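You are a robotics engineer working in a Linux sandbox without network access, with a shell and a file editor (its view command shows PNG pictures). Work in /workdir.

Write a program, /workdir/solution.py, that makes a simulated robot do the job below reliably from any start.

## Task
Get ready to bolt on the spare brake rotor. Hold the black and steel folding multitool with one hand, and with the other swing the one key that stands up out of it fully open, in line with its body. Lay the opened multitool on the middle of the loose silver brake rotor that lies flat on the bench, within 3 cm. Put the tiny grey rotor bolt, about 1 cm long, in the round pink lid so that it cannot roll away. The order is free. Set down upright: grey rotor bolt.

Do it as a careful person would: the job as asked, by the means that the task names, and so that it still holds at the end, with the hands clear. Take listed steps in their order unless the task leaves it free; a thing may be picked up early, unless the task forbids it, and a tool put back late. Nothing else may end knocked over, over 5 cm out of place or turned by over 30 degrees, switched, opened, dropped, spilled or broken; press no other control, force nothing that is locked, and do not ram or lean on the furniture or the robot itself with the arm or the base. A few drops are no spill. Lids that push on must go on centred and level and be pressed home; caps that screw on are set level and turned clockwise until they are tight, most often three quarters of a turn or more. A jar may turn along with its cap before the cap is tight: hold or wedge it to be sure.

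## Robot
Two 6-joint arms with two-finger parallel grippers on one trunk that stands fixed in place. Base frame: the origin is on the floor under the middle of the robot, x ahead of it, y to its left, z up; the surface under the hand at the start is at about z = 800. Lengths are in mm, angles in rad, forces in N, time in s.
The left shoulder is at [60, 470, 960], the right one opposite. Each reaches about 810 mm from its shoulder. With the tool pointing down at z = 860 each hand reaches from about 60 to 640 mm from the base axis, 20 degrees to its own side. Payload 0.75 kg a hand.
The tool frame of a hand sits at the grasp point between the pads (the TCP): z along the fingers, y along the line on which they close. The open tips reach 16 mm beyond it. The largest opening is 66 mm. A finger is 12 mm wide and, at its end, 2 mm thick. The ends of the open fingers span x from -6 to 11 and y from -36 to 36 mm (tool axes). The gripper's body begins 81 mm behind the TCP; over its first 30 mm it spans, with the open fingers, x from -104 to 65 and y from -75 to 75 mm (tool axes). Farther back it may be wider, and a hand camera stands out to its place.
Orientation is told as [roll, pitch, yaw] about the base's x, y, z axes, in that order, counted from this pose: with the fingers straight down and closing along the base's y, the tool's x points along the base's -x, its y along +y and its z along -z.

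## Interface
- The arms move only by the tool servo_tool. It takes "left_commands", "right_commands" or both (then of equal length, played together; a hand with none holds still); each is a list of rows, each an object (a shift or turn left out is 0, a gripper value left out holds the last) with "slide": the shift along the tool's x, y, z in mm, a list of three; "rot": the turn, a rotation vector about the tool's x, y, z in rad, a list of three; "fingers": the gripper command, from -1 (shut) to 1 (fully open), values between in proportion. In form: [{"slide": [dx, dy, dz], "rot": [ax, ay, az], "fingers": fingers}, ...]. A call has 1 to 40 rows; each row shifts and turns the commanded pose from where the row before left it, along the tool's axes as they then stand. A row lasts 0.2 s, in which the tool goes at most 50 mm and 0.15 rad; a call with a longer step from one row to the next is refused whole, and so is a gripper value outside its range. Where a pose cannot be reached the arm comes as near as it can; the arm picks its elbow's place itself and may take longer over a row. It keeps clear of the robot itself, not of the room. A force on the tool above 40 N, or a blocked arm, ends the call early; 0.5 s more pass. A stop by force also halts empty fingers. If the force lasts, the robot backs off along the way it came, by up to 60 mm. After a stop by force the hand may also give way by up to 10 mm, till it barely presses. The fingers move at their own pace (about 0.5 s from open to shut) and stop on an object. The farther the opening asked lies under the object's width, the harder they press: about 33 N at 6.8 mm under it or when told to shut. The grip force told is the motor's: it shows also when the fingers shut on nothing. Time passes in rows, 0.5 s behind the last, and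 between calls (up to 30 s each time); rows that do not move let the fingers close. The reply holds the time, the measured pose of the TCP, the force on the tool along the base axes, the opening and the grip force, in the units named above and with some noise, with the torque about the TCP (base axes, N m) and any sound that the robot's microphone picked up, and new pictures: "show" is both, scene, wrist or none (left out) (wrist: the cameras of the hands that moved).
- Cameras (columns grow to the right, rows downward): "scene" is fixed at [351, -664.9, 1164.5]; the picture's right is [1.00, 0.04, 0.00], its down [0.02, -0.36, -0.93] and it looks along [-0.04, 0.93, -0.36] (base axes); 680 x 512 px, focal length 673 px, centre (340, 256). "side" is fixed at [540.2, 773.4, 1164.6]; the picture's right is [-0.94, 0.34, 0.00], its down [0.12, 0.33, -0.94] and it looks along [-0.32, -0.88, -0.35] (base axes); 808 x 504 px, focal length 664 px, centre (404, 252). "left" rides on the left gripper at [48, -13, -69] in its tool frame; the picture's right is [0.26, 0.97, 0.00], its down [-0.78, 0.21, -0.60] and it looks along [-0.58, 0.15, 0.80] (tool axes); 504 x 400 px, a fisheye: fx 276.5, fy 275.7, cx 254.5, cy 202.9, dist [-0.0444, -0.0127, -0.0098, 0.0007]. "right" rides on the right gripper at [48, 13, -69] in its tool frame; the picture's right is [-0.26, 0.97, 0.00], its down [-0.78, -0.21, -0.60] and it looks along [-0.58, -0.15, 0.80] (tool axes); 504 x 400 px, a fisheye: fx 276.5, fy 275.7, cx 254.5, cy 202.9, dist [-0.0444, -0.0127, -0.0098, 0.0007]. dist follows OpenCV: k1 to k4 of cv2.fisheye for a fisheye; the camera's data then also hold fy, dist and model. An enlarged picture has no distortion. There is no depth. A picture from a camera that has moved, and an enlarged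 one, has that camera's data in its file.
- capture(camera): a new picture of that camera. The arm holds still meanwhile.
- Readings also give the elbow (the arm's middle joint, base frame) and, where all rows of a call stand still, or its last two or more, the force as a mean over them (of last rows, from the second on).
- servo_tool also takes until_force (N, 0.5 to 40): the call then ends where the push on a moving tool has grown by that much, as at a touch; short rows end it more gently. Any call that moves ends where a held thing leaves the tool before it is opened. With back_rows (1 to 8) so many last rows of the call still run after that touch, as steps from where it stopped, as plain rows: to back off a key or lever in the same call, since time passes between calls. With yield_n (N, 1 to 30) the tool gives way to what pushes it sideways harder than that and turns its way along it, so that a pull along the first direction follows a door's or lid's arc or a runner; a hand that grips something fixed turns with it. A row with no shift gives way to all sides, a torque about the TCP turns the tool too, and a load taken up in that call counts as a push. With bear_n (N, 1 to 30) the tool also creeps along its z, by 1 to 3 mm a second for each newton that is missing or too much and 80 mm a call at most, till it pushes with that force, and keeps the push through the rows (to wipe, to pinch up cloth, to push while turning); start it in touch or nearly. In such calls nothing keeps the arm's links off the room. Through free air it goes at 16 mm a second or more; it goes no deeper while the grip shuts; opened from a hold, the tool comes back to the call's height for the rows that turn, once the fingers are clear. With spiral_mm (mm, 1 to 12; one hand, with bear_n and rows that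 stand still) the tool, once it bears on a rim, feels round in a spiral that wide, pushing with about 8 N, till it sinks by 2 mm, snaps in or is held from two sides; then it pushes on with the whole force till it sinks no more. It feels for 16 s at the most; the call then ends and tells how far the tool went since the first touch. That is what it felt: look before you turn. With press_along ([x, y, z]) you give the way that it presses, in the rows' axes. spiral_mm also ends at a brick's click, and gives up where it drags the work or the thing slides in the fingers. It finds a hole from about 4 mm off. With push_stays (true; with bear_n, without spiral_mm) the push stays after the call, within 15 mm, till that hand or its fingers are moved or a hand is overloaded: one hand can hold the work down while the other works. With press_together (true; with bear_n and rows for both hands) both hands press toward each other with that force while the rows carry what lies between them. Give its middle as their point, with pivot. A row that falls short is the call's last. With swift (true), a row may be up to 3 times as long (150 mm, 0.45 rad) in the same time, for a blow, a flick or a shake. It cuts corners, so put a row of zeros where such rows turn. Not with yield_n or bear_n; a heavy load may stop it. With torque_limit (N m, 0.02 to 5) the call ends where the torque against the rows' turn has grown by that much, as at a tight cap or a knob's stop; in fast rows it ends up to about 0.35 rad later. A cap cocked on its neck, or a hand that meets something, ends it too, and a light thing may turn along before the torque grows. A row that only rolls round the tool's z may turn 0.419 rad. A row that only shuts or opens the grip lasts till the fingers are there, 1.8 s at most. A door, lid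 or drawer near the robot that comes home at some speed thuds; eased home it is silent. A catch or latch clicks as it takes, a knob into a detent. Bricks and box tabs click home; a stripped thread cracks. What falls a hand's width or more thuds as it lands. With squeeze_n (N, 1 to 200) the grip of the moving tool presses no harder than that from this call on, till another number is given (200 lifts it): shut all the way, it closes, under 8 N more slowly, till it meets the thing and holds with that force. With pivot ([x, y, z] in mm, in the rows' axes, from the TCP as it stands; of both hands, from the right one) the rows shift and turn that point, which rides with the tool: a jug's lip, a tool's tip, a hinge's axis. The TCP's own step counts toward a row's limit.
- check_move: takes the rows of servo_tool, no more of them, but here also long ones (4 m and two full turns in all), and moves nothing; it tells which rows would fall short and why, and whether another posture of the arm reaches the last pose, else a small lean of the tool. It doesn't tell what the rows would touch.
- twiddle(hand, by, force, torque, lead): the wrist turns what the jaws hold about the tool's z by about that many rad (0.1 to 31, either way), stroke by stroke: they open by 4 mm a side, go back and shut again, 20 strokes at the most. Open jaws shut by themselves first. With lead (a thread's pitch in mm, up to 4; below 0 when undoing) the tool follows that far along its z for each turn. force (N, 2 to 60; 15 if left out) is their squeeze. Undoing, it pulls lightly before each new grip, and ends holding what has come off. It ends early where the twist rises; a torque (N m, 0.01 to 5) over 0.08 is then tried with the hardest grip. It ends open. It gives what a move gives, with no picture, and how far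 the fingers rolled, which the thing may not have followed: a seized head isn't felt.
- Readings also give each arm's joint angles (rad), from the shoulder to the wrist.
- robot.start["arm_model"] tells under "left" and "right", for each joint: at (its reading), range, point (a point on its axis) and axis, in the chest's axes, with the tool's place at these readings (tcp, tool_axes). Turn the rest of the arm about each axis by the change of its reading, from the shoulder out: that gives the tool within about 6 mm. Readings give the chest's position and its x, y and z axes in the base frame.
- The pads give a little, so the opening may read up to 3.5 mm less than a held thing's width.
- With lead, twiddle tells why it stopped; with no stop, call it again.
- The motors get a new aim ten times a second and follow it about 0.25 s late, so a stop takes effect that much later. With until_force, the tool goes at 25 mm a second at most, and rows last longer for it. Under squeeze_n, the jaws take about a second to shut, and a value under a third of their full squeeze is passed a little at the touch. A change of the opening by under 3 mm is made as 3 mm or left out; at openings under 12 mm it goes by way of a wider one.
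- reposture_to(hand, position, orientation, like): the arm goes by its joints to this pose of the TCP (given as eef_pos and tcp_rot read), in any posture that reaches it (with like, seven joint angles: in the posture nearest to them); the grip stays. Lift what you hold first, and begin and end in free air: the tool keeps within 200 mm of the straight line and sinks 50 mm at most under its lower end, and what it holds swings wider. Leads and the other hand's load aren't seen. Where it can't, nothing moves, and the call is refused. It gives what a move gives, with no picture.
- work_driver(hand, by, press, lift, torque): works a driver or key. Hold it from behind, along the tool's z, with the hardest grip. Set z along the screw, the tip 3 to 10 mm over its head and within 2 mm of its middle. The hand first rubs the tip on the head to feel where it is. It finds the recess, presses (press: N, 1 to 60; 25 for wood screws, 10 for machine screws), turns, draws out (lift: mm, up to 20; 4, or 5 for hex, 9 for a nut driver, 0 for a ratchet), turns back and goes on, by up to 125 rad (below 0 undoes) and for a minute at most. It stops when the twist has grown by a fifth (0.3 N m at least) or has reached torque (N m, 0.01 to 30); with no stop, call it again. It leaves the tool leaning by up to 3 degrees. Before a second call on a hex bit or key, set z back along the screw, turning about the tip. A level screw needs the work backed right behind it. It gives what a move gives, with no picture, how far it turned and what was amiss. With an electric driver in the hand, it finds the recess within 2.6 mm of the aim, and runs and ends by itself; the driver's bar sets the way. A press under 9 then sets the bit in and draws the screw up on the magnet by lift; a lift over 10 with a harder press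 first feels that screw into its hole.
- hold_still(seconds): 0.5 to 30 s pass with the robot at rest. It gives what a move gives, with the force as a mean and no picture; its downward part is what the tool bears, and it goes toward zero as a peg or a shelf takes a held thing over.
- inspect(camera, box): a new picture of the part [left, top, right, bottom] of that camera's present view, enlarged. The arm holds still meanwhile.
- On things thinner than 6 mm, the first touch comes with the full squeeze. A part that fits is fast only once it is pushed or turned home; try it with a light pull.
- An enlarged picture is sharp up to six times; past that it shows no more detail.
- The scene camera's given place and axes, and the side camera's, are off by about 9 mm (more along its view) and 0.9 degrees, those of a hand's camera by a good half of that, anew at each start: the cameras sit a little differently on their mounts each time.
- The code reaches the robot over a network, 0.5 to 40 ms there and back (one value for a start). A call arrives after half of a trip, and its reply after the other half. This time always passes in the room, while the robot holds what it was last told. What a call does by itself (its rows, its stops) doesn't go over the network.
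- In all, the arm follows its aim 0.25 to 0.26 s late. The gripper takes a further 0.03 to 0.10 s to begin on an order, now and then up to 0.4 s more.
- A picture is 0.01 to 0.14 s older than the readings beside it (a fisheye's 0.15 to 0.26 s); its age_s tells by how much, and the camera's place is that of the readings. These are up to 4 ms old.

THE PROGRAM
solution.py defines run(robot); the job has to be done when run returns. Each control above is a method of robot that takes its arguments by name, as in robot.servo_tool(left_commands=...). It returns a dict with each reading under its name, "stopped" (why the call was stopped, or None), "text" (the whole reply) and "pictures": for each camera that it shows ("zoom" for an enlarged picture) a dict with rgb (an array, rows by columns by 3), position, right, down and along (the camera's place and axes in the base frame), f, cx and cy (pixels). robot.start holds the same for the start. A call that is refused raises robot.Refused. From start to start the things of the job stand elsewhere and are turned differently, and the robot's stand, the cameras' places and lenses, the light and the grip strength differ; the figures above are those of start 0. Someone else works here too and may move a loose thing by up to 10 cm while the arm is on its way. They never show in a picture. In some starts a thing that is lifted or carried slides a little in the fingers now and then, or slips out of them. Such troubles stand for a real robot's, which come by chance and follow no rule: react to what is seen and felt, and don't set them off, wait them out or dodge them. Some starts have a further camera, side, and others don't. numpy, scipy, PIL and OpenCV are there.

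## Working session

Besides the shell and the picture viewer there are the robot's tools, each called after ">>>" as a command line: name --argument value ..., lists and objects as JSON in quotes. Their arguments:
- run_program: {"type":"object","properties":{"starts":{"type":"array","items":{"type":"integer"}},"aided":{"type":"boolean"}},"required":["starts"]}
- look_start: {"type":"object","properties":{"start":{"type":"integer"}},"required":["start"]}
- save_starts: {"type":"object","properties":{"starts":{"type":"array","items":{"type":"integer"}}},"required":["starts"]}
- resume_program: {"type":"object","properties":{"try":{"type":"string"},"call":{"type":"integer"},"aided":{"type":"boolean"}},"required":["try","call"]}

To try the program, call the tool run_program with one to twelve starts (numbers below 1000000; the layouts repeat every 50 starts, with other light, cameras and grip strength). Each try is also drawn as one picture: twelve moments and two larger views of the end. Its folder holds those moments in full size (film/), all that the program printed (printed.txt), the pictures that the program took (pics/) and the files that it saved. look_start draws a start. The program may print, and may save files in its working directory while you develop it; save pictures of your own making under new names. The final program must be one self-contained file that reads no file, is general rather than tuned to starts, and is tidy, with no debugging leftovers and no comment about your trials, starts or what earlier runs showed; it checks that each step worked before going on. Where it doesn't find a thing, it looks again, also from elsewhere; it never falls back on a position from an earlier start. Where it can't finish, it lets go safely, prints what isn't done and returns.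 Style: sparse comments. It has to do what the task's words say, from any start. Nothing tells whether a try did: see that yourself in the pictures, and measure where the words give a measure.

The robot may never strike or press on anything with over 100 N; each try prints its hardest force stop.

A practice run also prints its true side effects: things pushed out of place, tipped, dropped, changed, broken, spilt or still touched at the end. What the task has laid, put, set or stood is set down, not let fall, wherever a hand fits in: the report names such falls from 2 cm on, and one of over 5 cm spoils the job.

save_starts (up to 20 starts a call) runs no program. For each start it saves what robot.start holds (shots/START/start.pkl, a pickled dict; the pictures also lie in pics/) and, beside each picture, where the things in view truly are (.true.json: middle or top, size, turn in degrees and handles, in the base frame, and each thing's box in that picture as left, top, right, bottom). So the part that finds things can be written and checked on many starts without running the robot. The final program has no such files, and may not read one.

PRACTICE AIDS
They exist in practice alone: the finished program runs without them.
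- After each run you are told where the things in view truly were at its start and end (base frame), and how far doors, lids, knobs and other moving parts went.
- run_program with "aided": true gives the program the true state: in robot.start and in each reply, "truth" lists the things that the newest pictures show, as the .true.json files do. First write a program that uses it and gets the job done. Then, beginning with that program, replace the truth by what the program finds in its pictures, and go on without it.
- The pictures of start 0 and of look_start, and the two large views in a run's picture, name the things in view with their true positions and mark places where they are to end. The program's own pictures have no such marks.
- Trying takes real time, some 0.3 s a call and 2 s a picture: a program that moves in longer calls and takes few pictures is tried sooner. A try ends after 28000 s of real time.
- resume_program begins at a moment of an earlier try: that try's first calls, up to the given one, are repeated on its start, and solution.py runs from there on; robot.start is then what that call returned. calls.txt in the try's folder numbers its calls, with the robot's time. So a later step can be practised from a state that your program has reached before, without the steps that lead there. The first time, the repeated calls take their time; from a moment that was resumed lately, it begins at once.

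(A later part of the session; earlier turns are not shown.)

```bash
cd /workdir; sed -n 520,600p src/d_job.py; cat src/c_arm.py
```

```text
    def rotor_place(self, arm):
        rotor = self.bench.known[ROTOR].p
        places = [flat(rotor + 9 * UP, arm.azimuth(rotor) + aside) @ Pose([-6, 0, 0]) for aside in rad(np.arange(-90, 91, 10))]
        return min(places, key=lambda place: 0.1 * abs(wrap(place.yaw - (arm.hand @ arm.held).yaw)) + max(0.3, self.bench.cost(
            arm, place @ arm.held.inverse(), 58, [MULTITOOL, ROTOR], place(HINGE + [[KEY_LENGTH, 0, -2]]))))

    def multitool_step(self, act):
        bench, left = self.bench, self.left
        near_left = MULTITOOL in bench.known and bench.known[MULTITOOL].p[1] > -20
        arm = self.use(left if near_left else self.right)
        bench.find(arm, MULTITOOL)
        opened = self.see_key(arm) > self.open_enough() - rad(1)
        body = bench.known[MULTITOOL]
        if opened and ROTOR in bench.known and apart(body.p, bench.known[ROTOR].p) < 60:
            rotor = bench.spot(arm, ROTOR, bench.known[ROTOR].p, 35)
            if rotor and apart(body.p, rotor.p) < 20:
                return True
        if not act:
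            return False
        places = self.work_places()
        cost = bench.cost(left, body_grip(body), 58, [MULTITOOL, ROTOR]) if opened else self.work_cost(body)
        if cost > np.clip(places[0][0] + 0.4, 0.8, 1.1):
            return self.shift(body, places)
        self.use(self.right)
        bench.find(self.use(left), ROTOR)
        self.take_body(left)
        if not opened:
            self.swing_key()
        for _ in range(2):
            self.carry(left, self.rotor_place(left) @ left.held.inverse())
            bench.spot(left, ROTOR, bench.known[ROTOR].p, 110)
        self.put_down(left, self.level_goal(left, self.rotor_place(left)))

    # ------------------------------------------------------------ all together

    def persist(self, step):
        """Repeats the step till it sees its goal met, and tells whether it had to act."""
        trouble = Trouble("it did not come out as it should")
        for count in range(ROUNDS + 1):
            try:
                if step(act=count < ROUNDS):
                    return count > 0
            except self.faults as error:
                trouble = error
                self.bench.troubles += 1
                self.recover()
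        raise trouble

    def run(self):
        """Work on one goal may undo the other, so that one is looked at again."""
        steps = {"the bolt upright in the lid": self.bolt_step, "the opened multitool on the rotor": self.multitool_step}
        undone = {}
        for count, goal in enumerate(list(steps) * 3):
            try:
                if goal not in undone and not self.persist(steps[goal]) and count:
                    break
            except self.faults as trouble:
                undone[goal] = trouble
        self.recover()
        for goal, trouble in undone.items():
            print(f"Not done: {goal}, because {trouble}.")


def run(robot):
    Job(robot).run()


# ---------------------------------------------------------------- arms

class Trouble(Exception):
    """A step did not work."""


TOOL_ON_ARM = turn([0, np.pi / 2, 0])
TIPS = Pose([4.0, 0.0, 16.0])
WIDE = 66.0
CRUISE = BENCH + 90
FINE = (1.3, 0.5, 1.0)
# How far each joint trails its aim, going down and going up, at mid reach, and the change of that for each mm more.
JOINT_LAG = np.array([[-2, 0, -17, -4, -4, -4], [2, 44, -1, 4, 4, 4]]) / 1e3
JOINT_LAG_SLOPE = np.array([[0, 15, -25, 0, 0, 0], [0, 85, -15, 0, 0, 0]]) / 1e6
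JOINT_STIFFNESS = np.array([250.0, 300.0, 300.0, 60.0, 60.0, 60.0]) * 1000
HOUSING = np.vstack([block((55,), (-25, 25), (-78,)), block((64,), (-25, 25), (-100,)), block((-25, 25), (-75, 75), (-85,)),
                     block((-105,), (-25, 25), (-118,)), block((-117,), (-25, 25), (-138,))])


def hand_axes(yaw, tilt=0.0):
    """Fingers down, then leant by tilt toward the heading yaw, which is the side away from the hand's camera."""
    return turn(UP * yaw) @ TOOL_DOWN @ turn([0, -tilt, 0])


def backed(hand, distance):
    return hand.moved(-distance * hand.R[:, 2])


class Arm:
    """Moves the hand's frame, making up for the joints' friction and for the error of the readings."""

    def __init__(self, robot, name, landmark):
        self.robot, self.name, self.landmark = robot, name, landmark
        model = robot.start["arm_model"][name]
        shoulder, elbow, wrist, tcp = np.array([*(model["point"][k] for k in (1, 3, 5)), model["tcp"]])
        self.shoulder = shoulder + robot.start["chest position"]
        self.links = norm(elbow - shoulder), norm(wrist - elbow), norm(tcp - wrist)
        self.errors = np.zeros(12)  # of the six joints' readings, the camera's three angles and the hand's place
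        self.doubt = np.diag(np.append(rad([1, 1, 1.3, 2, 2, 2, 0.5, 0.5, 0.5]), [0, 0, 1]) ** 2)
        self.lags = JOINT_LAG.copy()
        self.read(robot.start)
        self.sync()
        self.lens = View(robot.start["pictures"][name])
        self.mount = self.hand.inverse() @ self.lens.camera
        self.aligned = False
        self.load = self.held = self.other = None

    def sync(self):
        """Rows are only steps. This names a pose outright, so that the robot's aim is known."""
        aim = self.tcp_at(self.q + self.lags_at(self.q).mean(0))
        angles = Rotation.from_matrix(aim.R @ TOOL_DOWN).as_euler("xyz")
        try:
            reply = self.robot.reposture_to(hand=self.name, position=aim.p.tolist(), orientation=angles.tolist(),
                                            like=self.posture)
        except self.robot.Refused:
            self.aim = self.tcp
        else:
            self.read(reply)
            self.aim = self.tcp if reply["stopped"] else aim

    def read(self, reply):
        axes = Rotation.from_euler("xyz", reply[self.name + "_tcp_rot"]).as_matrix() @ TOOL_DOWN
        self.tcp = Pose(reply[self.name + "_eef_pos"], axes)
        self.q, self.posture = self.joints(self.tcp), list(reply[self.name + "_joint angles"])
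        self.width = reply[self.name + "_gripper_width"]

    def hand_with(self, errors):
        return (self.tcp_at(self.q + errors[:6]) @ TIPS).moved(errors[9:])

    def camera_with(self, errors):
        return self.hand_with(errors) @ Pose(R=turn(errors[6:9])) @ self.mount

    @property
    def hand(self):
        return self.hand_with(self.errors)

    @property
    def camera(self):
        return self.camera_with(self.errors)

    def azimuth(self, point):
        return bearing(point - self.shoulder)

    def joints(self, tcp):
        upper, fore, hand = self.links
        span = tcp.p - hand * tcp.R[:, 2] - self.shoulder
        reach = np.clip(norm(span), 50, upper + fore - 4)
        swing = bearing(span)
        lift = np.arcsin(span[2] / norm(span)) + np.arccos((upper ** 2 + reach ** 2 - fore ** 2) / (2 * upper * reach))
        elbow = np.arccos((reach ** 2 - upper ** 2 - fore ** 2) / (2 * upper * fore))
        w = (turn(UP * swing) @ turn([0, elbow - lift, 0])).T @ tcp.R @ TOOL_ON_ARM.T
        wrist = np.arctan2(w[1, 0], -w[2, 0]), np.arccos(np.clip(w[0, 0], -1, 1)), np.arctan2(w[0, 1], w[0, 2])
        return np.array([swing, lift, elbow, *wrist])

    def tcp_at(self, q):
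        upper, fore, hand = self.links
        a = turn(UP * q[0]) @ turn([0, -q[1], 0])
        b = a @ turn([0, q[2], 0])
        axes = b @ turn([q[3], 0, 0]) @ turn([0, q[4], 0]) @ turn([q[5], 0, 0]) @ TOOL_ON_ARM
        return Pose(self.shoulder + upper * a[:, 0] + fore * b[:, 0] + hand * axes[:, 2], axes)

    def lags_at(self, q):
        reach = self.links[0] * np.cos(q[1]) + self.links[1] * np.cos(q[2] - q[1])
        return self.lags + (reach - 450) * JOINT_LAG_SLOPE

    def tcp_for(self, hand):
        return hand.moved(-self.errors[9:]) @ TIPS.inverse()

    def slopes(self, q):
        """How the tool shifts with each joint."""
        return np.array([self.tcp_at(q + step).p - self.tcp_at(q - step).p for step in np.eye(6) / 2000]) * 1000

    def miss(self, q):
        """The turns of the three large joints that would bring the tool to where q puts it."""
        return np.append(np.linalg.solve(self.slopes(q)[:3].T, self.tcp_at(q).p - self.tcp.p), np.zeros(3))

    def strain(self, hand):
        """0 for an easy pose, 1 at the edge of what the arm can hold well."""
        tcp = self.tcp_for(hand)
        reach = norm(tcp.p - self.links[2] * tcp.R[:, 2] - self.shoulder)
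        twist, pitch, roll = np.abs(self.joints(tcp) - self.errors[:6])[3:]
        return max(0, (reach - 520) / 70, (240 - reach) / 80, (twist - 1.1) / 0.5, (0.6 - pitch) / 0.35,
                   (pitch - 1.6) / 0.2, (roll - 2.6) / 0.3)

    def send(self, aims, opening=None):
        rows = []
        for aim, width in zip(aims, np.broadcast_to(opening, len(aims))):
            step = self.aim.inverse() @ aim
            spin = turn_of(step.R)
            n = int(max(norm(step.p) / 49, norm(spin) / 0.148)) + 1
            fingers = {} if width is None else {"fingers": float(np.clip(2 * width / WIDE - 1, -1, 1))}
            rows += [{"slide": (turn(-spin * k / n) @ step.p / n).tolist(), "rot": (spin / n).tolist(), **fingers}
                     for k in range(n)]
            self.aim = aim
        for i in range(0, len(rows), 40):
            reply = self.robot.servo_tool(**{self.name + "_commands": rows[i:i + 40]})
            self.read(reply)
            self.other.read(reply)
            if reply["stopped"]:
                self.aim, self.other.aim = self.tcp, self.other.tcp
                raise Trouble(f"the {self.name} arm {reply['stopped']}")
            if "out of reach" in reply["text"]:
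                self.aim = self.tcp
                raise Trouble(f"the {self.name} arm fell short")

    def follow(self, hands, opening=None, push=None, trim=False):
        """Each joint's aim leads it by the lag that its friction causes. Moves without a push teach these lags."""
        q, lead, aims = self.q, np.zeros(6), []
        for hand in hands:
            before, q = q, self.joints(self.tcp_for(hand)) - self.errors[:6]
            if q[4] < min(0.15, self.q[4] - 0.02):
                raise Trouble(f"the {self.name} wrist would lock")
            low, high = self.lags_at(q)
            lead = np.clip(lead + (60 * self.miss(q) if trim else 20 * (q - before)) / (high - low), -1, 1)
            rest = q + (low + high) / 2 + (0 if push is None else self.slopes(q) @ push / JOINT_STIFFNESS)
            aims.append(self.tcp_at(rest + lead * (high - low) / 2))
        self.send(aims + [aims[-1], self.tcp_at(rest)], opening)
        if push is None:
            self.lags += 0.5 * np.array([lead == -1, lead == 1]) * np.clip(self.miss(q), -0.012, 0.012)
            self.lags[1] = np.maximum(self.lags[1], self.lags[0] + 0.4 * (JOINT_LAG[1] - JOINT_LAG[0]))

    def path(self, start, goal, speed=30.0):
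        """The fingers' ends go straight while the wrist's joints turn evenly, so that the wrist never locks."""
        a, b = (self.joints(hand @ TIPS.inverse()) for hand in (start, goal))
        n = int(1.4 * max(norm(goal.p - start.p) / speed, np.abs(b - a).max() / 0.14)) + 2
        hands = []
        for share in (1 - np.cos(np.pi * np.arange(1, n) / n)) / 2:
            q, point = a + share * (b - a), start.p + share * (goal.p - start.p)
            for _ in range(3):
                slopes = self.slopes(q)[:3]
                q[:3] += np.linalg.solve(slopes @ slopes.T + 900 * np.eye(3), slopes @ (point - self.tcp_at(q)(TIPS.p)))
            hands.append(Pose(point, self.tcp_at(q).R))
        return hands + [goal]

    def go(self, goal, speed=30.0, opening=None, within=6.0):
        """within: the error allowed along the hand's x, y and z."""
        self.follow(self.path(self.hand, goal, speed), opening)
        for _ in range(12):
            error = (goal.p - self.hand.p) @ goal.R
            off = np.abs(error) > within
            if not off.any():
                return
            if off[0] or off[2] or abs(error[1]) > 2.5:
                self.follow([goal], trim=True)
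            else:
                self.send([self.aim.moved(error[1] * self.aim.R[:, 1])] * 2)
        if norm(goal.p - self.hand.p) > 3 * np.max(within):
            raise Trouble(f"the {self.name} hand does not get to its place")

    def short_of(self, hand, distance):
        """That far back along the fingers, and swung as far toward upright as the arm needs."""
        upright = np.cross(hand.R[:, 2], -UP)
        poses = [backed(Pose(hand.p, turn(share * upright) @ hand.R), distance) for share in np.linspace(0, min(distance / 80, 1), 6)]
        return min(poses, key=lambda pose: max(self.strain(pose), 0.9))

    def travel(self, goal, opening=WIDE):
        """Goes there clear of all that stands on the bench, leaving and arriving along the fingers."""
        def high(hand):
            return self.short_of(hand, max(0, CRUISE - hand.p[2]) / -hand.R[2, 2])

        if self.hand.p[2] < CRUISE - 10:
            self.go(high(self.hand), within=12)
        self.go(high(goal), opening=opening)
        if goal.p[2] < CRUISE:
            self.go(goal, 20, within=3)

    def park(self):
        goal = Pose([280, 0.87 * self.shoulder[1], BENCH + 200], hand_axes(0))
        if norm(goal.p - self.hand.p) > 20:
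            self.travel(goal)

    def facing(self, point, distance, tilt, aside=0.0):
        """An easy pose that points at the point from that far, leant and turned aside about so much."""
        poses = [backed(Pose(point, hand_axes(self.azimuth(point) + share * aside, lean)), distance)
                 for lean in sorted(np.arange(0.05, 0.95, 0.05), key=lambda lean: abs(lean - tilt)) for share in (1, 0.6, 0)]
        return min(poses, key=lambda pose: max(self.strain(pose), 0.5))

    def grip(self, *openings):
        self.send([self.aim] * len(openings), openings)

    def relax(self):
        self.follow([self.hand], push=0 * UP)

    def touch_down(self, goal):
        """Lowers the hand at goal till it rests on something. The higher that is, the harder it makes sure."""
        self.go(goal.moved(6 * UP), 6, within=1.5)
        for depth in np.arange(-3, 14, 1.5):
            before = self.hand.p[2]
            self.follow([goal.moved(-depth * UP)], push=0 * UP)
            above = self.hand.p[2] - goal.p[2]
            stays = abs(before - self.hand.p[2]) < 0.6 and depth + min(above, 1.5) > 3.2
            if stays or (self.load and depth > 2 and depth + above > 4.5):
                return
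        raise Trouble(f"the {self.name} hand finds nothing to rest on")

    def fingers(self):
        return placed(finger_parts(self.width - 1, -1, 62, HIDDEN), self.hand)

    def look(self, point, radius):
        """A picture from the hand's camera, enlarged as far as the radius round the point allows."""
        lens = self.lens
        lens.camera = self.camera
        half = max(1.05 * lens.scale(point) * radius, 30)
        if half > 125:
            return View(self.robot.capture(camera=self.name)["pictures"][self.name], lens.camera)
        middle = np.clip(lens.project(point), half, [lens.w - half, lens.h - half])
        box = [int(x) for x in (*(middle - half), *(middle + half))]
        return View(self.robot.inspect(camera=self.name, box=box)["pictures"]["zoom"], lens.camera)

    def find_own_tips(self, poses):
        """Corrects the camera's place on the hand, by looking at the fingers from these poses till they show well."""
        found = []
        for pose in poses:
            self.travel(pose)
            view = self.look(self.hand.p, self.width / 2 + 12)
            parts = finger_parts(self.width, 0, 24, BLACK) + finger_parts(self.width, 22, 60, HIDDEN)
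            for shift in (0 * UP, *block((-5, 5), (-5, 5), (-7, 7))):
                tips, share = fit(view, parts, self.hand @ Pose(shift), [8, 8, 8, .012, .012, .012], 30)
                found.append((tips.inverse() @ view.camera, share))
            mount, share = strongest(found)
            if share > 0.78:
                break
        if share < 0.5:
            raise Trouble(f"the {self.name} camera does not make out its fingers")
        self.mount = mount

    def learn(self, seen, height, wobble):
        """A Kalman step on the arm's errors, from a thing that lies level at that height, seen so by the camera."""
        def miss(errors):
            pose = self.camera_with(errors) @ seen
            return np.append(pose.R[:2, 2], pose.p[2] - height)

        self.doubt[11, 11] += 1.0
        now = miss(self.errors)
        slope = np.transpose([miss(self.errors + step) - now for step in np.eye(12) / 1e4]) * 1e4
        noise = np.array([wobble, wobble, norm(seen.p) / 200])
        weight = np.linalg.inv(slope @ self.doubt @ slope.T + np.diag(noise ** 2))
        if now @ weight @ now < 25:
            gain = self.doubt @ slope.T @ weight
            self.errors -= gain @ now
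            self.doubt -= gain @ slope @ self.doubt

    def feel_floor(self, goal, height):
        """Learns how high the hand is, by a light touch of the open fingers on a surface at that height."""
        self.touch_down(goal)
        self.errors[11] += height - self.hand(block((-4.85, 4.85), (-self.width / 2, self.width / 2), (0,)))[:, 2].min()
```

```bash
cd /workdir; cat src/a_geom.py src/b_view.py
```

```text
"""Stands the rotor bolt in the pink lid, opens the multitool's key with both hands and lays the multitool on the rotor.

Things are found by fitting their shapes to the pictures. Lengths are in mm, angles in rad, forces in N.
"""
import cv2
import numpy as np
from scipy.spatial.transform import Rotation

BENCH = 800.0
UP = np.array([0.0, 0.0, 1.0])
TOOL_DOWN = np.diag([-1.0, 1.0, -1.0])
rad = np.radians
norm = np.linalg.norm


def turn(vector):
    return cv2.Rodrigues(np.asarray(vector, float))[0]


def turn_of(matrix):
    return Rotation.from_matrix(matrix).as_rotvec()


def unit(vector):
    return np.asarray(vector, float) / norm(vector)


def wrap(angle):
    return (angle + np.pi) % (2 * np.pi) - np.pi


def strongest(pairs):
    return max(pairs, key=lambda pair: pair[1])


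def cheapest(options):
    return min(options, key=lambda option: option[0])


def heading(angle):
    return np.array([np.cos(angle), np.sin(angle), 0.0])


def bearing(vector):
    return np.arctan2(vector[1], vector[0])


class Pose:
    def __init__(self, p=(0, 0, 0), R=np.eye(3)):
        self.p, self.R = np.array(p, float), np.array(R, float)

    def __call__(self, points):
        return np.asarray(points, float) @ self.R.T + self.p

    def __matmul__(self, other):
        return Pose(self(other.p), self.R @ other.R)

    def inverse(self):
        return Pose(-self.R.T @ self.p, self.R.T)

    def moved(self, shift):
        return Pose(self.p + shift, self.R)

    @property
    def yaw(self):
        return bearing(self.R[:, 0])

    @property
    def tilt(self):
        return np.arccos(np.clip(self.R[2, 2], -1, 1))


def on_bench(point):
    return np.array([point[0], point[1], BENCH])


def apart(a, b):
    return norm(np.subtract(a, b)[..., :2], axis=-1)


def flat(p, yaw=0.0):
    return Pose(p, turn(UP * yaw))


# ---------------------------------------------------------------- pictures

class View:
    """A picture with its camera."""

    def __init__(self, data, camera=None):
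        self.rgb = data["rgb"]
        self.h, self.w = self.rgb.shape[:2]
        self.camera = camera or Pose(data["position"], np.transpose([data["right"], data["down"], data["along"]]))
        self.f = np.array([data["f"], data.get("fy", data["f"])], float)
        self.centre = np.array([data["cx"], data["cy"]], float) - 0.5
        self.dist = data["dist"] if data.get("model") == "fisheye" else None
        r, g, b = np.moveaxis(np.log(self.rgb.astype(np.float32) + 8), -1, 0)
        self.tones = np.dstack([(r + g + b) / 3, b - r, r + b - 2 * g])  # light, grey, pink
        self.smooth = cv2.GaussianBlur(self.tones, (0, 0), 0.8)

    @property
    def eye(self):
        return self.camera.p

    def project(self, points):
        c = (np.asarray(points, float) - self.eye) @ self.camera.R
        if self.dist is None:
            return self.centre + self.f * c[..., :2] / np.maximum(c[..., 2:], 1.0)
        r = np.maximum(norm(c[..., :2], axis=-1, keepdims=True), 1e-9)
        angle = np.minimum(np.arctan2(r, c[..., 2:]), 1.3)
        bent = angle * (1 + sum(k * angle ** (2 * i + 2) for i, k in enumerate(self.dist)))
        return self.centre + self.f * c[..., :2] * bent / r

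    def ray(self, pixel):
        d = (np.asarray(pixel, float) - self.centre) / self.f
        if self.dist is not None:
            d = cv2.fisheye.undistortPoints(d.reshape(1, 1, 2), np.eye(3), np.array(self.dist, float)).ravel()
        return self.camera.R @ unit(np.append(d, 1.0))

    def inside(self, pixels, margin=2):
        u, v = pixels[..., 0], pixels[..., 1]
        ok = (u > margin) & (v > margin) & (u < self.w - 1 - margin) & (v < self.h - 1 - margin)
        if self.dist is not None:
            ok &= norm((pixels - self.centre) / self.f, axis=-1) < 0.9
        return ok

    def scale(self, point):
        """Pixels for a millimetre at that point."""
        d = np.asarray(point, float) - self.eye
        return self.f[0] / (norm(d) if self.dist is not None else max(d @ self.camera.R[:, 2], 1.0))


def sample(image, pixels, mode=cv2.INTER_LINEAR):
    pixels = np.asarray(pixels, np.float32)
    grid = pixels.reshape(len(pixels), -1, 2)
    out = cv2.remap(image, grid, None, mode, borderMode=cv2.BORDER_REPLICATE)
    return out.reshape(pixels.shape[:-1] + image.shape[2:])


# ---------------------------------------------------------------- shapes, as lists of convex parts

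WOOD, BLACK, STEEL, SILVER, PINK, GREY, LID_FLOOR, HIDDEN = range(8)
# Against the wood. The lid's floor stands out less from steel than its pink would say, since steel mirrors it.
TONES = np.array([[0, 0, 0], [-0.8, 0.55, 0.1], [0.3, 0.45, 0.05], [0, 0.55, 0.1], [-0.2, 0.15, 1.1],
                  [-0.3, 0.35, 0.08], [0.33, 0.25, 0.43], [0, 0, 0]], np.float32)
TONE_WEIGHT = np.array([1.0, 2.5, 1.5], np.float32)


def ring(centre, axis, radius, n=20):
    axis = unit(axis)
    u = unit(np.cross(axis, UP if abs(axis[2]) < 0.9 else [1.0, 0, 0]))
    a = np.linspace(0, 2 * np.pi, n, endpoint=False)[:, None]
    return np.asarray(centre, float) + radius * (np.cos(a) * u + np.sin(a) * np.cross(axis, u))


def rod(a, b, radius, n=20):
    axis = np.subtract(b, a)
    return np.vstack([ring(a, axis, radius, n), ring(b, axis, radius, n)])


def block(xs, ys, zs):
    return np.array([[x, y, z] for x in xs for y in ys for z in zs], float)


# The multitool's frame: x toward the hinge of the standing key, z up, origin in the middle of the body.
HINGE = np.array([31.0, 8.1, 0.0])
KEY_LENGTH = 50.0


def key_way(angle):
    return np.array([-np.cos(angle), 0.0, np.sin(angle)])


def multitool_parts():
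    parts = []
    for side in (-1, 1):
        ys = (side * 16.6, side * 19.5)
        parts += [(block((x, x + 13.5), ys, (-5.8, 5.8)), BLACK) for x in np.arange(-27, 27, 13.5)]
        for x in (-31, 31):
            parts.append((rod([x, ys[0], 0], [x, ys[1], 0], 7.0), BLACK))
            parts.append((rod([x, ys[1], 0], [x, side * 20.9, 0], 4.2), STEEL))
    for slot, radius in enumerate((1.65, 2.2, 2.25, 2.75, None, 1.35)):
        y, x = 5.4 * slot - 13.5, -31 if slot % 2 else 31
        parts.append((rod([x, y - 2.3, 0], [x, y + 2.3, 0], 5.9), STEEL))
        parts.append((rod([-x, y - 2.5, 0], [-x, y + 2.5, 0], 4.0), BLACK))
        if radius:
            ends = np.sign(x) * np.linspace(25, -18, 4)
            parts += [(rod([a, y, 0], [b, y, 0], radius, 8), STEEL) for a, b in zip(ends, ends[1:])]
    return parts


BOLT_FOOT, BOLT_LYING = 8.6, 4.7  # the height of its head's middle
BOLT_HEAD = ((-1.4, 3.6), (-0.8, 4.3), (0.0, 4.5), (1.0, 4.2), (1.8, 3.5), (2.3, 2.6))


class Thing:
    """rests: how it may lie on the bench. cell: the grain of a search. freedom: the error that a search leaves.
    wobble: the error of its tilt as a picture tells it.
    bulk: what the hands keep off, as rings of (middle, inner radius, outer radius, height)."""

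    def __init__(self, name, parts, rests, cell, freedom, wobble, bulk):
        self.name, self.parts, self.rests, self.cell = name, parts, rests, cell
        self.freedom, self.wobble, self.bulk = freedom, wobble, bulk
        self.corners = np.vstack([points for points, _ in parts])
        self.radius = norm(self.corners, axis=1).max()


LID = Thing("pink lid", [(rod(0 * UP, 12 * UP, 97.5, 72), PINK)], [Pose()], 3.0, [20, 20, 12, .08, .08, .001], 0.025,
            [(0 * UP, 86, 98, 12)])
ROTOR = Thing("brake rotor", [(rod(0 * UP, 2 * UP, 80, 72), SILVER), (ring(2.0 * UP, UP, 62.6, 48), WOOD),
                              (ring(2.1 * UP, UP, 30, 32), SILVER), (ring(2.2 * UP, UP, 17), WOOD)],
              [Pose()], 2.5, [20, 20, 12, .08, .08, .001], 0.01, [(0 * UP, 0, 80, 2)])
MULTITOOL = Thing("multitool", multitool_parts(), [flat(7 * UP, yaw) for yaw in rad(np.arange(0, 180, 10))], 1.3,
                  [6, 6, 6, .05, .05, .1], 0.03, [([x, 0, 0], 0, 26, 14) for x in (-20, 20)] + [(HINGE, 0, 20, 55)])
BOLT = Thing("bolt", [(rod(-BOLT_FOOT * UP, -UP, 2.3), GREY),
                      (np.vstack([ring(z * UP, UP, r, 24) for z, r in BOLT_HEAD]), GREY), (ring(2.4 * UP, UP, 1.8, 12), BLACK)],
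             [Pose(BOLT_FOOT * UP)] + [flat(BOLT_LYING * UP, yaw) @ Pose(R=turn([0, rad(74), 0])) for yaw in rad(np.arange(0, 360, 30))],
             0.6, [3, 3, 3, .1, .1, .4], None, [(0 * UP, 0, 15, 16)])


def finger_parts(width, start, end, stuff):
    """A stretch of both fingers in the hand's frame, whose origin lies midway between their ends."""
    finger = np.vstack([block((-4.85 - 0.364 * d, 4.85 + 0.171 * d), (0.102 * d, 1.7 + 0.514 * d), (-d,)) for d in (start, end)])
    return [((finger + [0, width / 2 - 0.2, 0]) * [1, side, 1], stuff) for side in (-1, 1)]


def placed(parts, pose):
    return [(pose(points), stuff) for points, stuff in parts]


def paint(parts, eye, project, shape):
    """Index of the nearest part at each pixel (-1: none), and each part's outline."""
    index = np.full(shape, -1, np.int16)
    hulls = {}
    for i in np.argsort([-norm(points.mean(0) - eye) for points, _ in parts]):
        pixels = np.clip(project(parts[i][0]), -3000, 3000)
        hulls[i] = cv2.convexHull(pixels.astype(np.float32), returnPoints=False).ravel()
        cv2.fillConvexPoly(index, np.round(pixels[hulls[i]] * 8).astype(np.int32), int(i), shift=3)
    return index, hulls


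def edges(view, parts, ground=WOOD, spacing=3.0):
    """Visible borders between unlike stuffs: points in space, outward normals in the picture, tone steps."""
    index, hulls = paint(parts, view.eye, view.project, (view.h, view.w))
    stuffs = np.array([stuff for _, stuff in parts] + [ground])
    points, ahead, owner = [], [], []
    for i, hull in hulls.items():
        loop = parts[i][0][np.append(hull, hull[0])]
        run = np.append(0, np.cumsum(norm(np.diff(view.project(loop), axis=0), axis=1)))
        if stuffs[i] == HIDDEN or not spacing < run[-1] < 20000:
            continue
        at = np.arange(spacing / 2, run[-1], spacing)
        points.append(np.stack([np.interp(at, run, c) for c in loop.T], -1))
        ahead.append(np.stack([np.interp(at + 0.2, run, c) for c in loop.T], -1))
        owner.append(np.full(len(at), i))
    if not points:
        return np.zeros((0, 3)), np.zeros((0, 2)), np.zeros((0, 3))
    points, owner = np.vstack(points), np.concatenate(owner)
    pixels = view.project(points)
    along = view.project(np.vstack(ahead)) - pixels
    normals = along[:, ::-1] * [1, -1] / np.maximum(norm(along, axis=1, keepdims=True), 1e-9)
    inner = sample(index, pixels - normals, cv2.INTER_NEAREST)
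    outer = stuffs[sample(index, pixels + 2.5 * normals, cv2.INTER_NEAREST)]
    keep = view.inside(pixels, 4) & (inner == owner) & (outer != stuffs[owner]) & (outer != HIDDEN)
    return points[keep], normals[keep], (TONES[outer] - TONES[stuffs[owner]])[keep]


def match_edges(view, points, normals, steps, reach):
    """Offset of the best fitting tone step along each normal, and its strength (1: as expected)."""
    offsets = np.arange(-reach - 2, reach + 3)
    profile = sample(view.smooth, view.project(points)[:, None] + offsets[:, None] * normals[:, None])
    weights = steps * TONE_WEIGHT ** 2
    profile = np.einsum("nkc,nc->nk", profile, weights / np.sum(weights * steps, 1, keepdims=True))
    rise = profile[:, 2:] - profile[:, :-2]
    favour = np.exp(-0.5 * (offsets[2:-2] / (0.8 * reach)) ** 2)
    best = np.argmax(np.minimum(rise[:, 1:-1], 0.8) * favour + 0.01 * rise[:, 1:-1], 1) + 1
    a, b, c = (rise[np.arange(len(best)), best + k] for k in (-1, 0, 1))
    fine = np.clip(0.5 * (c - a) / np.maximum(2 * b - a - c, 1e-3), -1, 1)
    return offsets[best + 1] + fine, 2 * b


def fit(view, parts, pose, freedom, slack, hidden=(), ground=WOOD):
    """Moves the shape onto the picture's edges. freedom: expected error of x, y, z and of three turns;
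    slack: that error in pixels. Returns the pose and the share of its edges that were found."""
    first, freedom, share = pose, np.array(freedom, float), 0.0
    for reach in np.geomspace(np.clip(slack, 4, 30), 1.8, 7).round().astype(int):
        points, normals, steps = edges(view, placed(parts, pose) + list(hidden), ground)
        if len(points) < 12:
            return pose, 0.0
        offset, strength = match_edges(view, points, normals, steps, reach)
        arm, pixels = points - pose.p, view.project(points)
        moves = [*np.eye(3), *(np.cross(axis, arm) for axis in np.eye(3))]
        slope = np.stack([np.sum((view.project(points + 0.01 * m) - pixels) * normals, 1) for m in moves], 1) * 100
        gone = np.append(pose.p - first.p, turn_of(pose.R @ first.R.T))
        step = np.zeros(6)
        for spread in (reach, reach / 2, reach / 3, reach / 4):
            miss = offset - slope @ step
            weight = np.clip(strength, 0, 1) / (1 + (miss / max(spread, 0.7)) ** 2) ** 2 / max(reach, 3)
            step = np.linalg.solve(slope.T @ (slope * weight[:, None]) + np.diag(freedom ** -2.0),
                                   slope.T @ (offset * weight) - gone / freedom ** 2)
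        pose = Pose(pose.p + step[:3], turn(step[3:]) @ pose.R)
        share = np.mean((np.abs(offset - slope @ step) < 1.5) & (strength > 0.3))
    return pose, share


def search(view, parts, rests, centre, radius, cell, hidden=(), count=1, ground=WOOD):
    """Likely poses of a shape within radius of centre, as (score, pose). rests: the ways in which it may lie."""
    shapes = [placed(parts, rest.moved(centre)) for rest in rests]
    level = np.vstack([points for points, _ in shapes[0]])[:, 2].mean()

    def from_above(points):
        return (view.eye + (points - view.eye) * (level - view.eye[2]) / (points[:, 2:] - view.eye[2]) - centre)[:, :2] / cell

    outlines = [from_above(np.vstack([points for points, _ in shape])) for shape in shapes]
    rim = np.ceil(np.abs(np.vstack(outlines)).max(0)).astype(int) + 5
    span = rim + int(radius / cell)
    xs, ys = np.meshgrid(*(centre[k] + cell * np.arange(-span[k], span[k] + 1) for k in (0, 1)))
    pixels = view.project(np.dstack([xs, ys, np.full(xs.shape, level)]))
    seen = view.inside(pixels)
    if hidden:
        seen &= sample(paint(hidden, view.eye, view.project, (view.h, view.w))[0], pixels, cv2.INTER_NEAREST) < 0
    if seen.sum() < 50:
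        return []
    image = sample(cv2.GaussianBlur(view.tones, (0, 0), max(0.3, 0.3 * cell * view.scale(centre))), pixels)
    image = np.where(seen[..., None], image - np.median(image[seen], 0), 0).astype(np.float32)
    image = cv2.GaussianBlur(image * TONE_WEIGHT, (0, 0), 1.0)
    tones = TONES[[stuff for _, stuff in parts] + [ground]] * TONE_WEIGHT
    scores = []
    for shape, outline in zip(shapes, outlines):
        low, high = np.floor(outline.min(0)).astype(int) - 4, np.ceil(outline.max(0)).astype(int) + 4
        index, _ = paint(shape, view.eye, lambda points: from_above(points) - low, (high - low + 1)[::-1])
        pattern = cv2.GaussianBlur(tones[index], (0, 0), 1.0)
        (left, top), (right, bottom) = rim + low, 2 * span - rim + high + 1
        area = image[top:bottom, left:right]
        gain = cv2.matchTemplate(area, pattern, cv2.TM_CCOEFF) / np.sum((pattern - pattern.mean((0, 1))) ** 2)
        scores.append(np.clip(gain / 0.7, 0, 1) * cv2.matchTemplate(area, pattern, cv2.TM_CCOEFF_NORMED))
    best, turned = np.max(scores, 0), np.argmax(scores, 0)
    found = []
    for _ in range(count):
        row, column = np.unravel_index(np.argmax(best), best.shape)
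        shift = cell * (np.array([column, row]) - int(radius / cell))
        found.append((best[row, column], rests[turned[row, column]].moved(centre + np.append(shift, 0))))
        cv2.circle(best, (int(column), int(row)), int(rim.min()), 0, -1)
    return found


def levelled(pose):
    """The correction of the world that lays this pose flat on the bench."""
    lean = turn(np.cross(pose.R[:, 2], UP))
    return Pose(on_bench(pose.p) - lean @ pose.p, lean)


def key_angle(view, body):
    """How far the key is open, and how clearly its two flanks show."""
    angles = rad(np.arange(45, 188, 1.0))
    ways = np.array([key_way(angle) for angle in angles])[:, None]
    along = np.append(np.arange(12, KEY_LENGTH, 2.0), KEY_LENGTH + np.arange(3, 10, 2.0))
    axis = body(HINGE + along[:, None] * ways)
    across = np.cross(ways @ body.R.T, axis - view.eye)
    across /= norm(across, axis=-1, keepdims=True)
    offsets = np.arange(-3.6, 3.7, 0.4)
    pixels = view.project(axis[:, :, None] + offsets[:, None] * across[:, :, None])
    profile = sample(view.smooth, pixels) * TONE_WEIGHT
    steps = norm(profile[:, :, 2:] - profile[:, :, :-2], axis=-1) * view.inside(pixels[:, :, 1:-1])
    flanks = np.minimum(np.minimum(steps[..., 1:6].max(-1), steps[..., -6:-1].max(-1)), 0.4) / 0.4
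    core = profile[:, :, 6:13].mean(2) - np.median(view.smooth, (0, 1)) * TONE_WEIGHT
    flanks *= np.clip((core[..., 0] + core[..., 1] + 0.6) / 0.8, 0, 1)  # steel, not a dark groove in the wood
    score = flanks[:, along < KEY_LENGTH].mean(1) - 0.4 * flanks[:, along > KEY_LENGTH].mean(1)
    score = np.convolve(score, [0.25, 0.5, 0.25], "same")
    return angles[np.argmax(score)], score.max()
```

```bash
cd /workdir; cat src/z_spy.py; cat lg.sh ev.sh; grep -n "TROUBLE" runs/029_start35/log.txt runs/029_start40/log.txt runs/028_start17/log.txt
```

```text
# ---- development only
import pickle, time, traceback
np.set_printoptions(precision=1, suppress=True, linewidth=220)
TRUTH = {}; SEEN = {}
SPY = {'n': 0, 'last': None, 'views': [], 'fits': [], 'calls': [], 'moves': []}
NAMES = {'bolt': 'spare bolt', 'multitool': 'folding multitool', 'pink lid': 'pink tub lid', 'brake rotor': 'slotted brake rotor'}
def log(*a):
    print(*a, file=open('log.txt', 'a'))
class Spy:
    def __init__(s, robot):
        s.r = robot; s.start = robot.start; s.Refused = robot.Refused; s.note(robot.start)
    def note(s, r):
        for t in r.get('truth') or []:
            o = SEEN.get(t['name'])
            if t['name'] in ('spare bolt', 'pink tub lid', 'slotted brake rotor') and (o is None or norm(np.subtract(o['centre'], t['centre'])) > 2.5):
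                if o and not (t['name'] == 'spare bolt' and t['centre'][2] > 812): log('MOVED', t['name'], o['centre'], t['centre'], t['tilt'])
                SEEN[t['name']] = t
            TRUTH[t['name']] = t
        if 'left_eef_pos' in r: SPY['last'] = r
    def __getattr__(s, k):
        f = getattr(s.r, k)
        def g(**kw):
            t0 = time.time(); r = f(**kw); SPY['n'] += 1; SPY['calls'].append((k, t0, time.time() - t0, r.get('time_s'), len(kw.get('left_commands') or kw.get('right_commands') or [])))
            s.note(r)
            extra = [l for l in r['text'].split('\n') if l and not l.startswith(('left_', 'right_', 'chest', 'time_s', 'left joints', 'right joints', 'truth', 'stops so far'))]
            if k not in ('inspect', 'capture') and extra: log('      TEXT', str(extra)[:600])
            return r
        return g
def hook(owner, name):
    old = getattr(owner, name) if owner else globals()[name]
    def deco(f):
        def new(*a, **k): return f(old, *a, **k)
        if owner: setattr(owner, name, new)
        else: globals()[name] = new
    return deco
def tr(name):
    t = TRUTH.get(NAMES.get(name, name))
    if not t: return ''
    return f"true {t['centre']} yaw {t['yaw']} tilt {t['tilt']}" + (f" key {TRUTH['star key']['now']}" if name == 'multitool' and 'star key' in TRUTH else '')
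@hook(Arm, 'send')
def _(old, self, aims, opening=None):
    q0 = self.q; j0 = SPY['last'][self.name + '_joint angles']
    try: old(self, aims, opening)
    finally:
        SPY['moves'].append(dict(n=SPY['n'], arm=self.name, q0=q0, j0=j0, aims=np.array([self.joints(a) for a in aims]), q=self.q, j=SPY['last'][self.name + '_joint angles'], F=SPY['last'][self.name + '_contact_force'], M=SPY['last'][self.name + '_moment'], lags=self.lags.copy(), load=bool(self.load), kind=SPY.pop('kind', None)))
        r = SPY['last']; g = getattr(self, 'goal', None)
        log(f"    #{SPY['n']} {self.name[0]} t{r['time_s']:.0f} n{len(aims)} at", self.hand.p, 'err', (self.hand.p - g.p) @ g.R if g else '', 'F', np.round(r[self.name + '_contact_force']).astype(int), 'w', self.width)
@hook(Arm, 'follow')
def _(old, self, hands, *a, **k):
    self.goal = hands[-1]; SPY['kind'] = 'push' if k.get('push') is not None else 'trim' if k.get('trim') else 'go'
    return old(self, hands, *a, **k)
@hook(Arm, 'look')
def _(old, self, *a):
    v = old(self, *a)
    v.id = len(SPY['views']); V_LAST[0] = v
    SPY['views'].append(dict(n=SPY['n'], arm=self.name, jpg=cv2.imencode('.jpg', v.rgb, [1, 97])[1], cam=(v.camera.p, v.camera.R), f=v.f, centre=v.centre, dist=v.dist, hand=(self.hand.p, self.hand.R), tcp=(self.tcp.p, self.tcp.R), q=SPY['last'][self.name + '_joint angles'], w=self.width, truth={k: TRUTH.get(k) for k in [*NAMES.values(), 'star key']}, fits=[], keys=[], searches=[]))
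    return v
def nm(parts): return ([t.name for t in (LID, ROTOR, MULTITOOL, BOLT) if t.parts is parts] + ['fingers'])[0]
@hook(None, 'fit')
def _(old, view, parts, pose, freedom, slack, hidden=(), ground=WOOD):
    p, s = old(view, parts, pose, freedom, slack, hidden, ground)
    if hasattr(view, 'id'):
        SPY['views'][view.id]['fits'].append((nm(parts), (pose.p, pose.R), (p.p, p.R), s, ground))
        SPY['fits'].append(round(float(s), 2))
    return p, s
@hook(Bench, 'settle')
def _(old, self, view, thing, rest, *a):
    SPY['fits'] = []
    p, s = old(self, view, thing, rest, *a)
    SPY['views'][view.id]['fits'].append((thing.name, (rest.p, rest.R), (p.p, p.R), s, a[-1]))
    log(f"   fit v{view.id} {thing.name} {s:.2f} by", p.p - rest.p, 'to', p.p, f'yaw {np.degrees(p.yaw):.0f} tilt {np.degrees(p.tilt):.1f}', SPY['fits'][:-1] and SPY['fits'])
    return p, s
@hook(None, 'search')
def _(old, view, parts, rests, centre, radius, *a, **k):
    t = time.process_time(); f = old(view, parts, rests, centre, radius, *a, **k)
    if hasattr(view, 'id'):
        SPY['views'][view.id]['searches'].append((nm(parts), centre, radius))
        log(f'   search v{view.id} {nm(parts)} r{radius} {time.process_time() - t:.1f}s', [round(float(s), 2) for s, _ in f])
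    return f
@hook(None, 'key_angle')
def _(old, view, body, *a):
    r = old(view, body, *a); SPY['views'][view.id]['keys'].append(((body.p, body.R), r))
    if len(SPY['views'][view.id]['fits']) == 0: log(f'   key v{view.id} {np.degrees(r[0]):.0f} clarity {r[1]:.2f} body yaw {np.degrees(body.yaw):.0f}', tr('multitool'))
    return r
@hook(Bench, 'spot')
def _(old, self, arm, thing, *a):
    p = old(self, arm, thing, *a)
    log('  SPOT', arm.name, thing.name, (p.p, round(np.degrees(p.yaw)), round(np.degrees(p.tilt))) if p else None, tr(thing.name), 'err', np.degrees(arm.errors[1:6]), arm.errors[9:], 'lag', np.round(arm.lags[:, :3].T.ravel() * 1000).astype(int))
    return p
def traced(owner, name):
    @hook(owner, name)
    def _(old, self, *a, **k):
        log(name.upper(), f"#{SPY['n']} t{SPY['last']['time_s']:.0f}", *[getattr(x, '__name__', None) or getattr(x, 'name', x.p if isinstance(x, Pose) else round(x, 2) if isinstance(x, float) else '') for x in a])
        try: r = old(self, *a, **k)
        except Trouble as e:
            if name.endswith('_step'): log('TROUBLE', e)
            raise
        if name.startswith('plan') or name.endswith('_step'): log(' ->', name, [x.name if hasattr(x, 'name') else (x.p, round(np.degrees(x.yaw))) if isinstance(x, Pose) else np.round(x, 2).tolist() for x in r] if isinstance(r, (tuple, list)) else r)
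        return r
for n in 'bolt_step multitool_step plan_bolt plan_shift take carry put_down recover shift stroke swing_key'.split(): traced(Job, n)
for n in 'find key'.split(): traced(Bench, n)
for n in 'feel_floor'.split(): traced(Arm, n)
@hook(Arm, 'find_own_tips')
def _(old, self, *a):
    SPY['fits'] = []; old(self, *a); log('  TIPS', self.name, SPY['fits'], self.mount.p)
@hook(Job, 'check_hold')
def _(old, self, arm):
    SPY['fits'] = []; old(self, arm); p = arm.hand @ arm.held
    f = max(SPY['views'][-1]['fits'], key=lambda f: f[3]); SPY['views'][-1]['fits'].append(f); c = Pose(*f[1]).inverse() @ Pose(*f[2])
    log('  HELD', f"v{len(SPY['views']) - 1}", SPY['fits'], 'change', c.p, np.degrees(turn_of(c.R)), arm.held.p, 'at', p.p, round(np.degrees(p.yaw)), round(np.degrees(p.tilt), 1), tr(arm.load.name))
@hook(Arm, 'follow')
def _(old, self, hands, *a, **k):
    old(self, hands, *a, **k)
    if k.get('push') is not None and self.name == 'right' and self.other.load and norm(k['push']) > 0:
        log(f"  STEP behind", (hands[-1].p - self.hand.p), 'push', k['push'], tr('multitool'), 'Fl', np.round(SPY['last']['left_contact_force']).astype(int))
V_LAST = [None]
@hook(None, 'run')
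def _(old, robot):
    try: old(Spy(robot))
    except SystemExit: print('gave up')
    except Exception: log(traceback.format_exc()); raise
    finally: pickle.dump(SPY['views'], open('views.pkl', 'wb')); pickle.dump((SPY['calls'], SPY['moves']), open('moves.pkl', 'wb'))
@hook(Job, 'recover')
def _(old, self):
    SPY['rec'] = SPY.get('rec', 0) + 1
    if SPY['rec'] > 7: log('GIVING UP'); raise SystemExit
    old(self)
#!/bin/bash
# lg.sh RUN[_startS]: compact log
f=$(ls /workdir/runs/$(printf %03d ${1%%_*})_start${2:-*}/log.txt)
cat $f | sed 's/array//g; s/np.float64//g; s/  */ /g; s/\[ /[/g; s/\.0\b//g' | cut -c1-200
#!/bin/bash
# ev.sh RUN START: events only
./lg.sh $1 $2 | grep -v -e search -e '^ #' -e ' fit' -e '^FIND' -e '^KEY' -e '^PLAN' | sed 's/ err \[.*//; s/(//g; s/)//g; s/\. / /g; s/\.\]/]/g; s/ tilt 0//; s/SPOT //' | cut -c1-170
runs/029_start35/log.txt:72:TROUBLE the bolt is no longer where it was
runs/029_start35/log.txt:300:TROUBLE the bolt is no longer where it was
runs/029_start35/log.txt:341:TROUBLE the bolt is no longer where it was
runs/029_start35/log.txt:369:TROUBLE the bolt is no longer where it was
runs/029_start35/log.txt:396:TROUBLE the bolt is no longer where it was
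runs/029_start35/log.txt:423:TROUBLE the bolt is no longer where it was
runs/029_start35/log.txt:450:TROUBLE the bolt is no longer where it was
runs/029_start35/log.txt:477:TROUBLE the bolt is no longer where it was
runs/029_start40/log.txt:68:TROUBLE the bolt is no longer where it was
runs/029_start40/log.txt:117:TROUBLE the right arm stopped in row 3 (right hand): the force on the tool passed its limit at 40 N (the readings are from after the stop); the commanded pose is now the measured one
runs/029_start40/log.txt:127:TROUBLE the right arm stopped in row 3 (right hand): the force on the tool passed its limit at 40 N (the readings are from after the stop); the commanded pose is now the measured one
runs/029_start40/log.txt:188:TROUBLE the right arm fell short
runs/029_start40/log.txt:198:TROUBLE the right arm stopped in row 3 (right hand): the force on the tool passed its limit at 40 N (the readings are from after the stop); the commanded pose is now the measured one
runs/029_start40/log.txt:252:TROUBLE the right arm stopped in row 3 (right hand): the force on the tool passed its limit at 40 N (the readings are from after the stop); the commanded pose is now the measured one
runs/029_start40/log.txt:262:TROUBLE the right arm stopped in row 3 (right hand): the force on the tool passed its limit at 40 N (the readings are from after the stop); the commanded pose is now the measured one
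runs/029_start40/log.txt:308:TROUBLE the right arm stopped in row 3 (right hand): the force on the tool passed its limit at 40 N (the readings are from after the stop); the commanded pose is now the measured one
```

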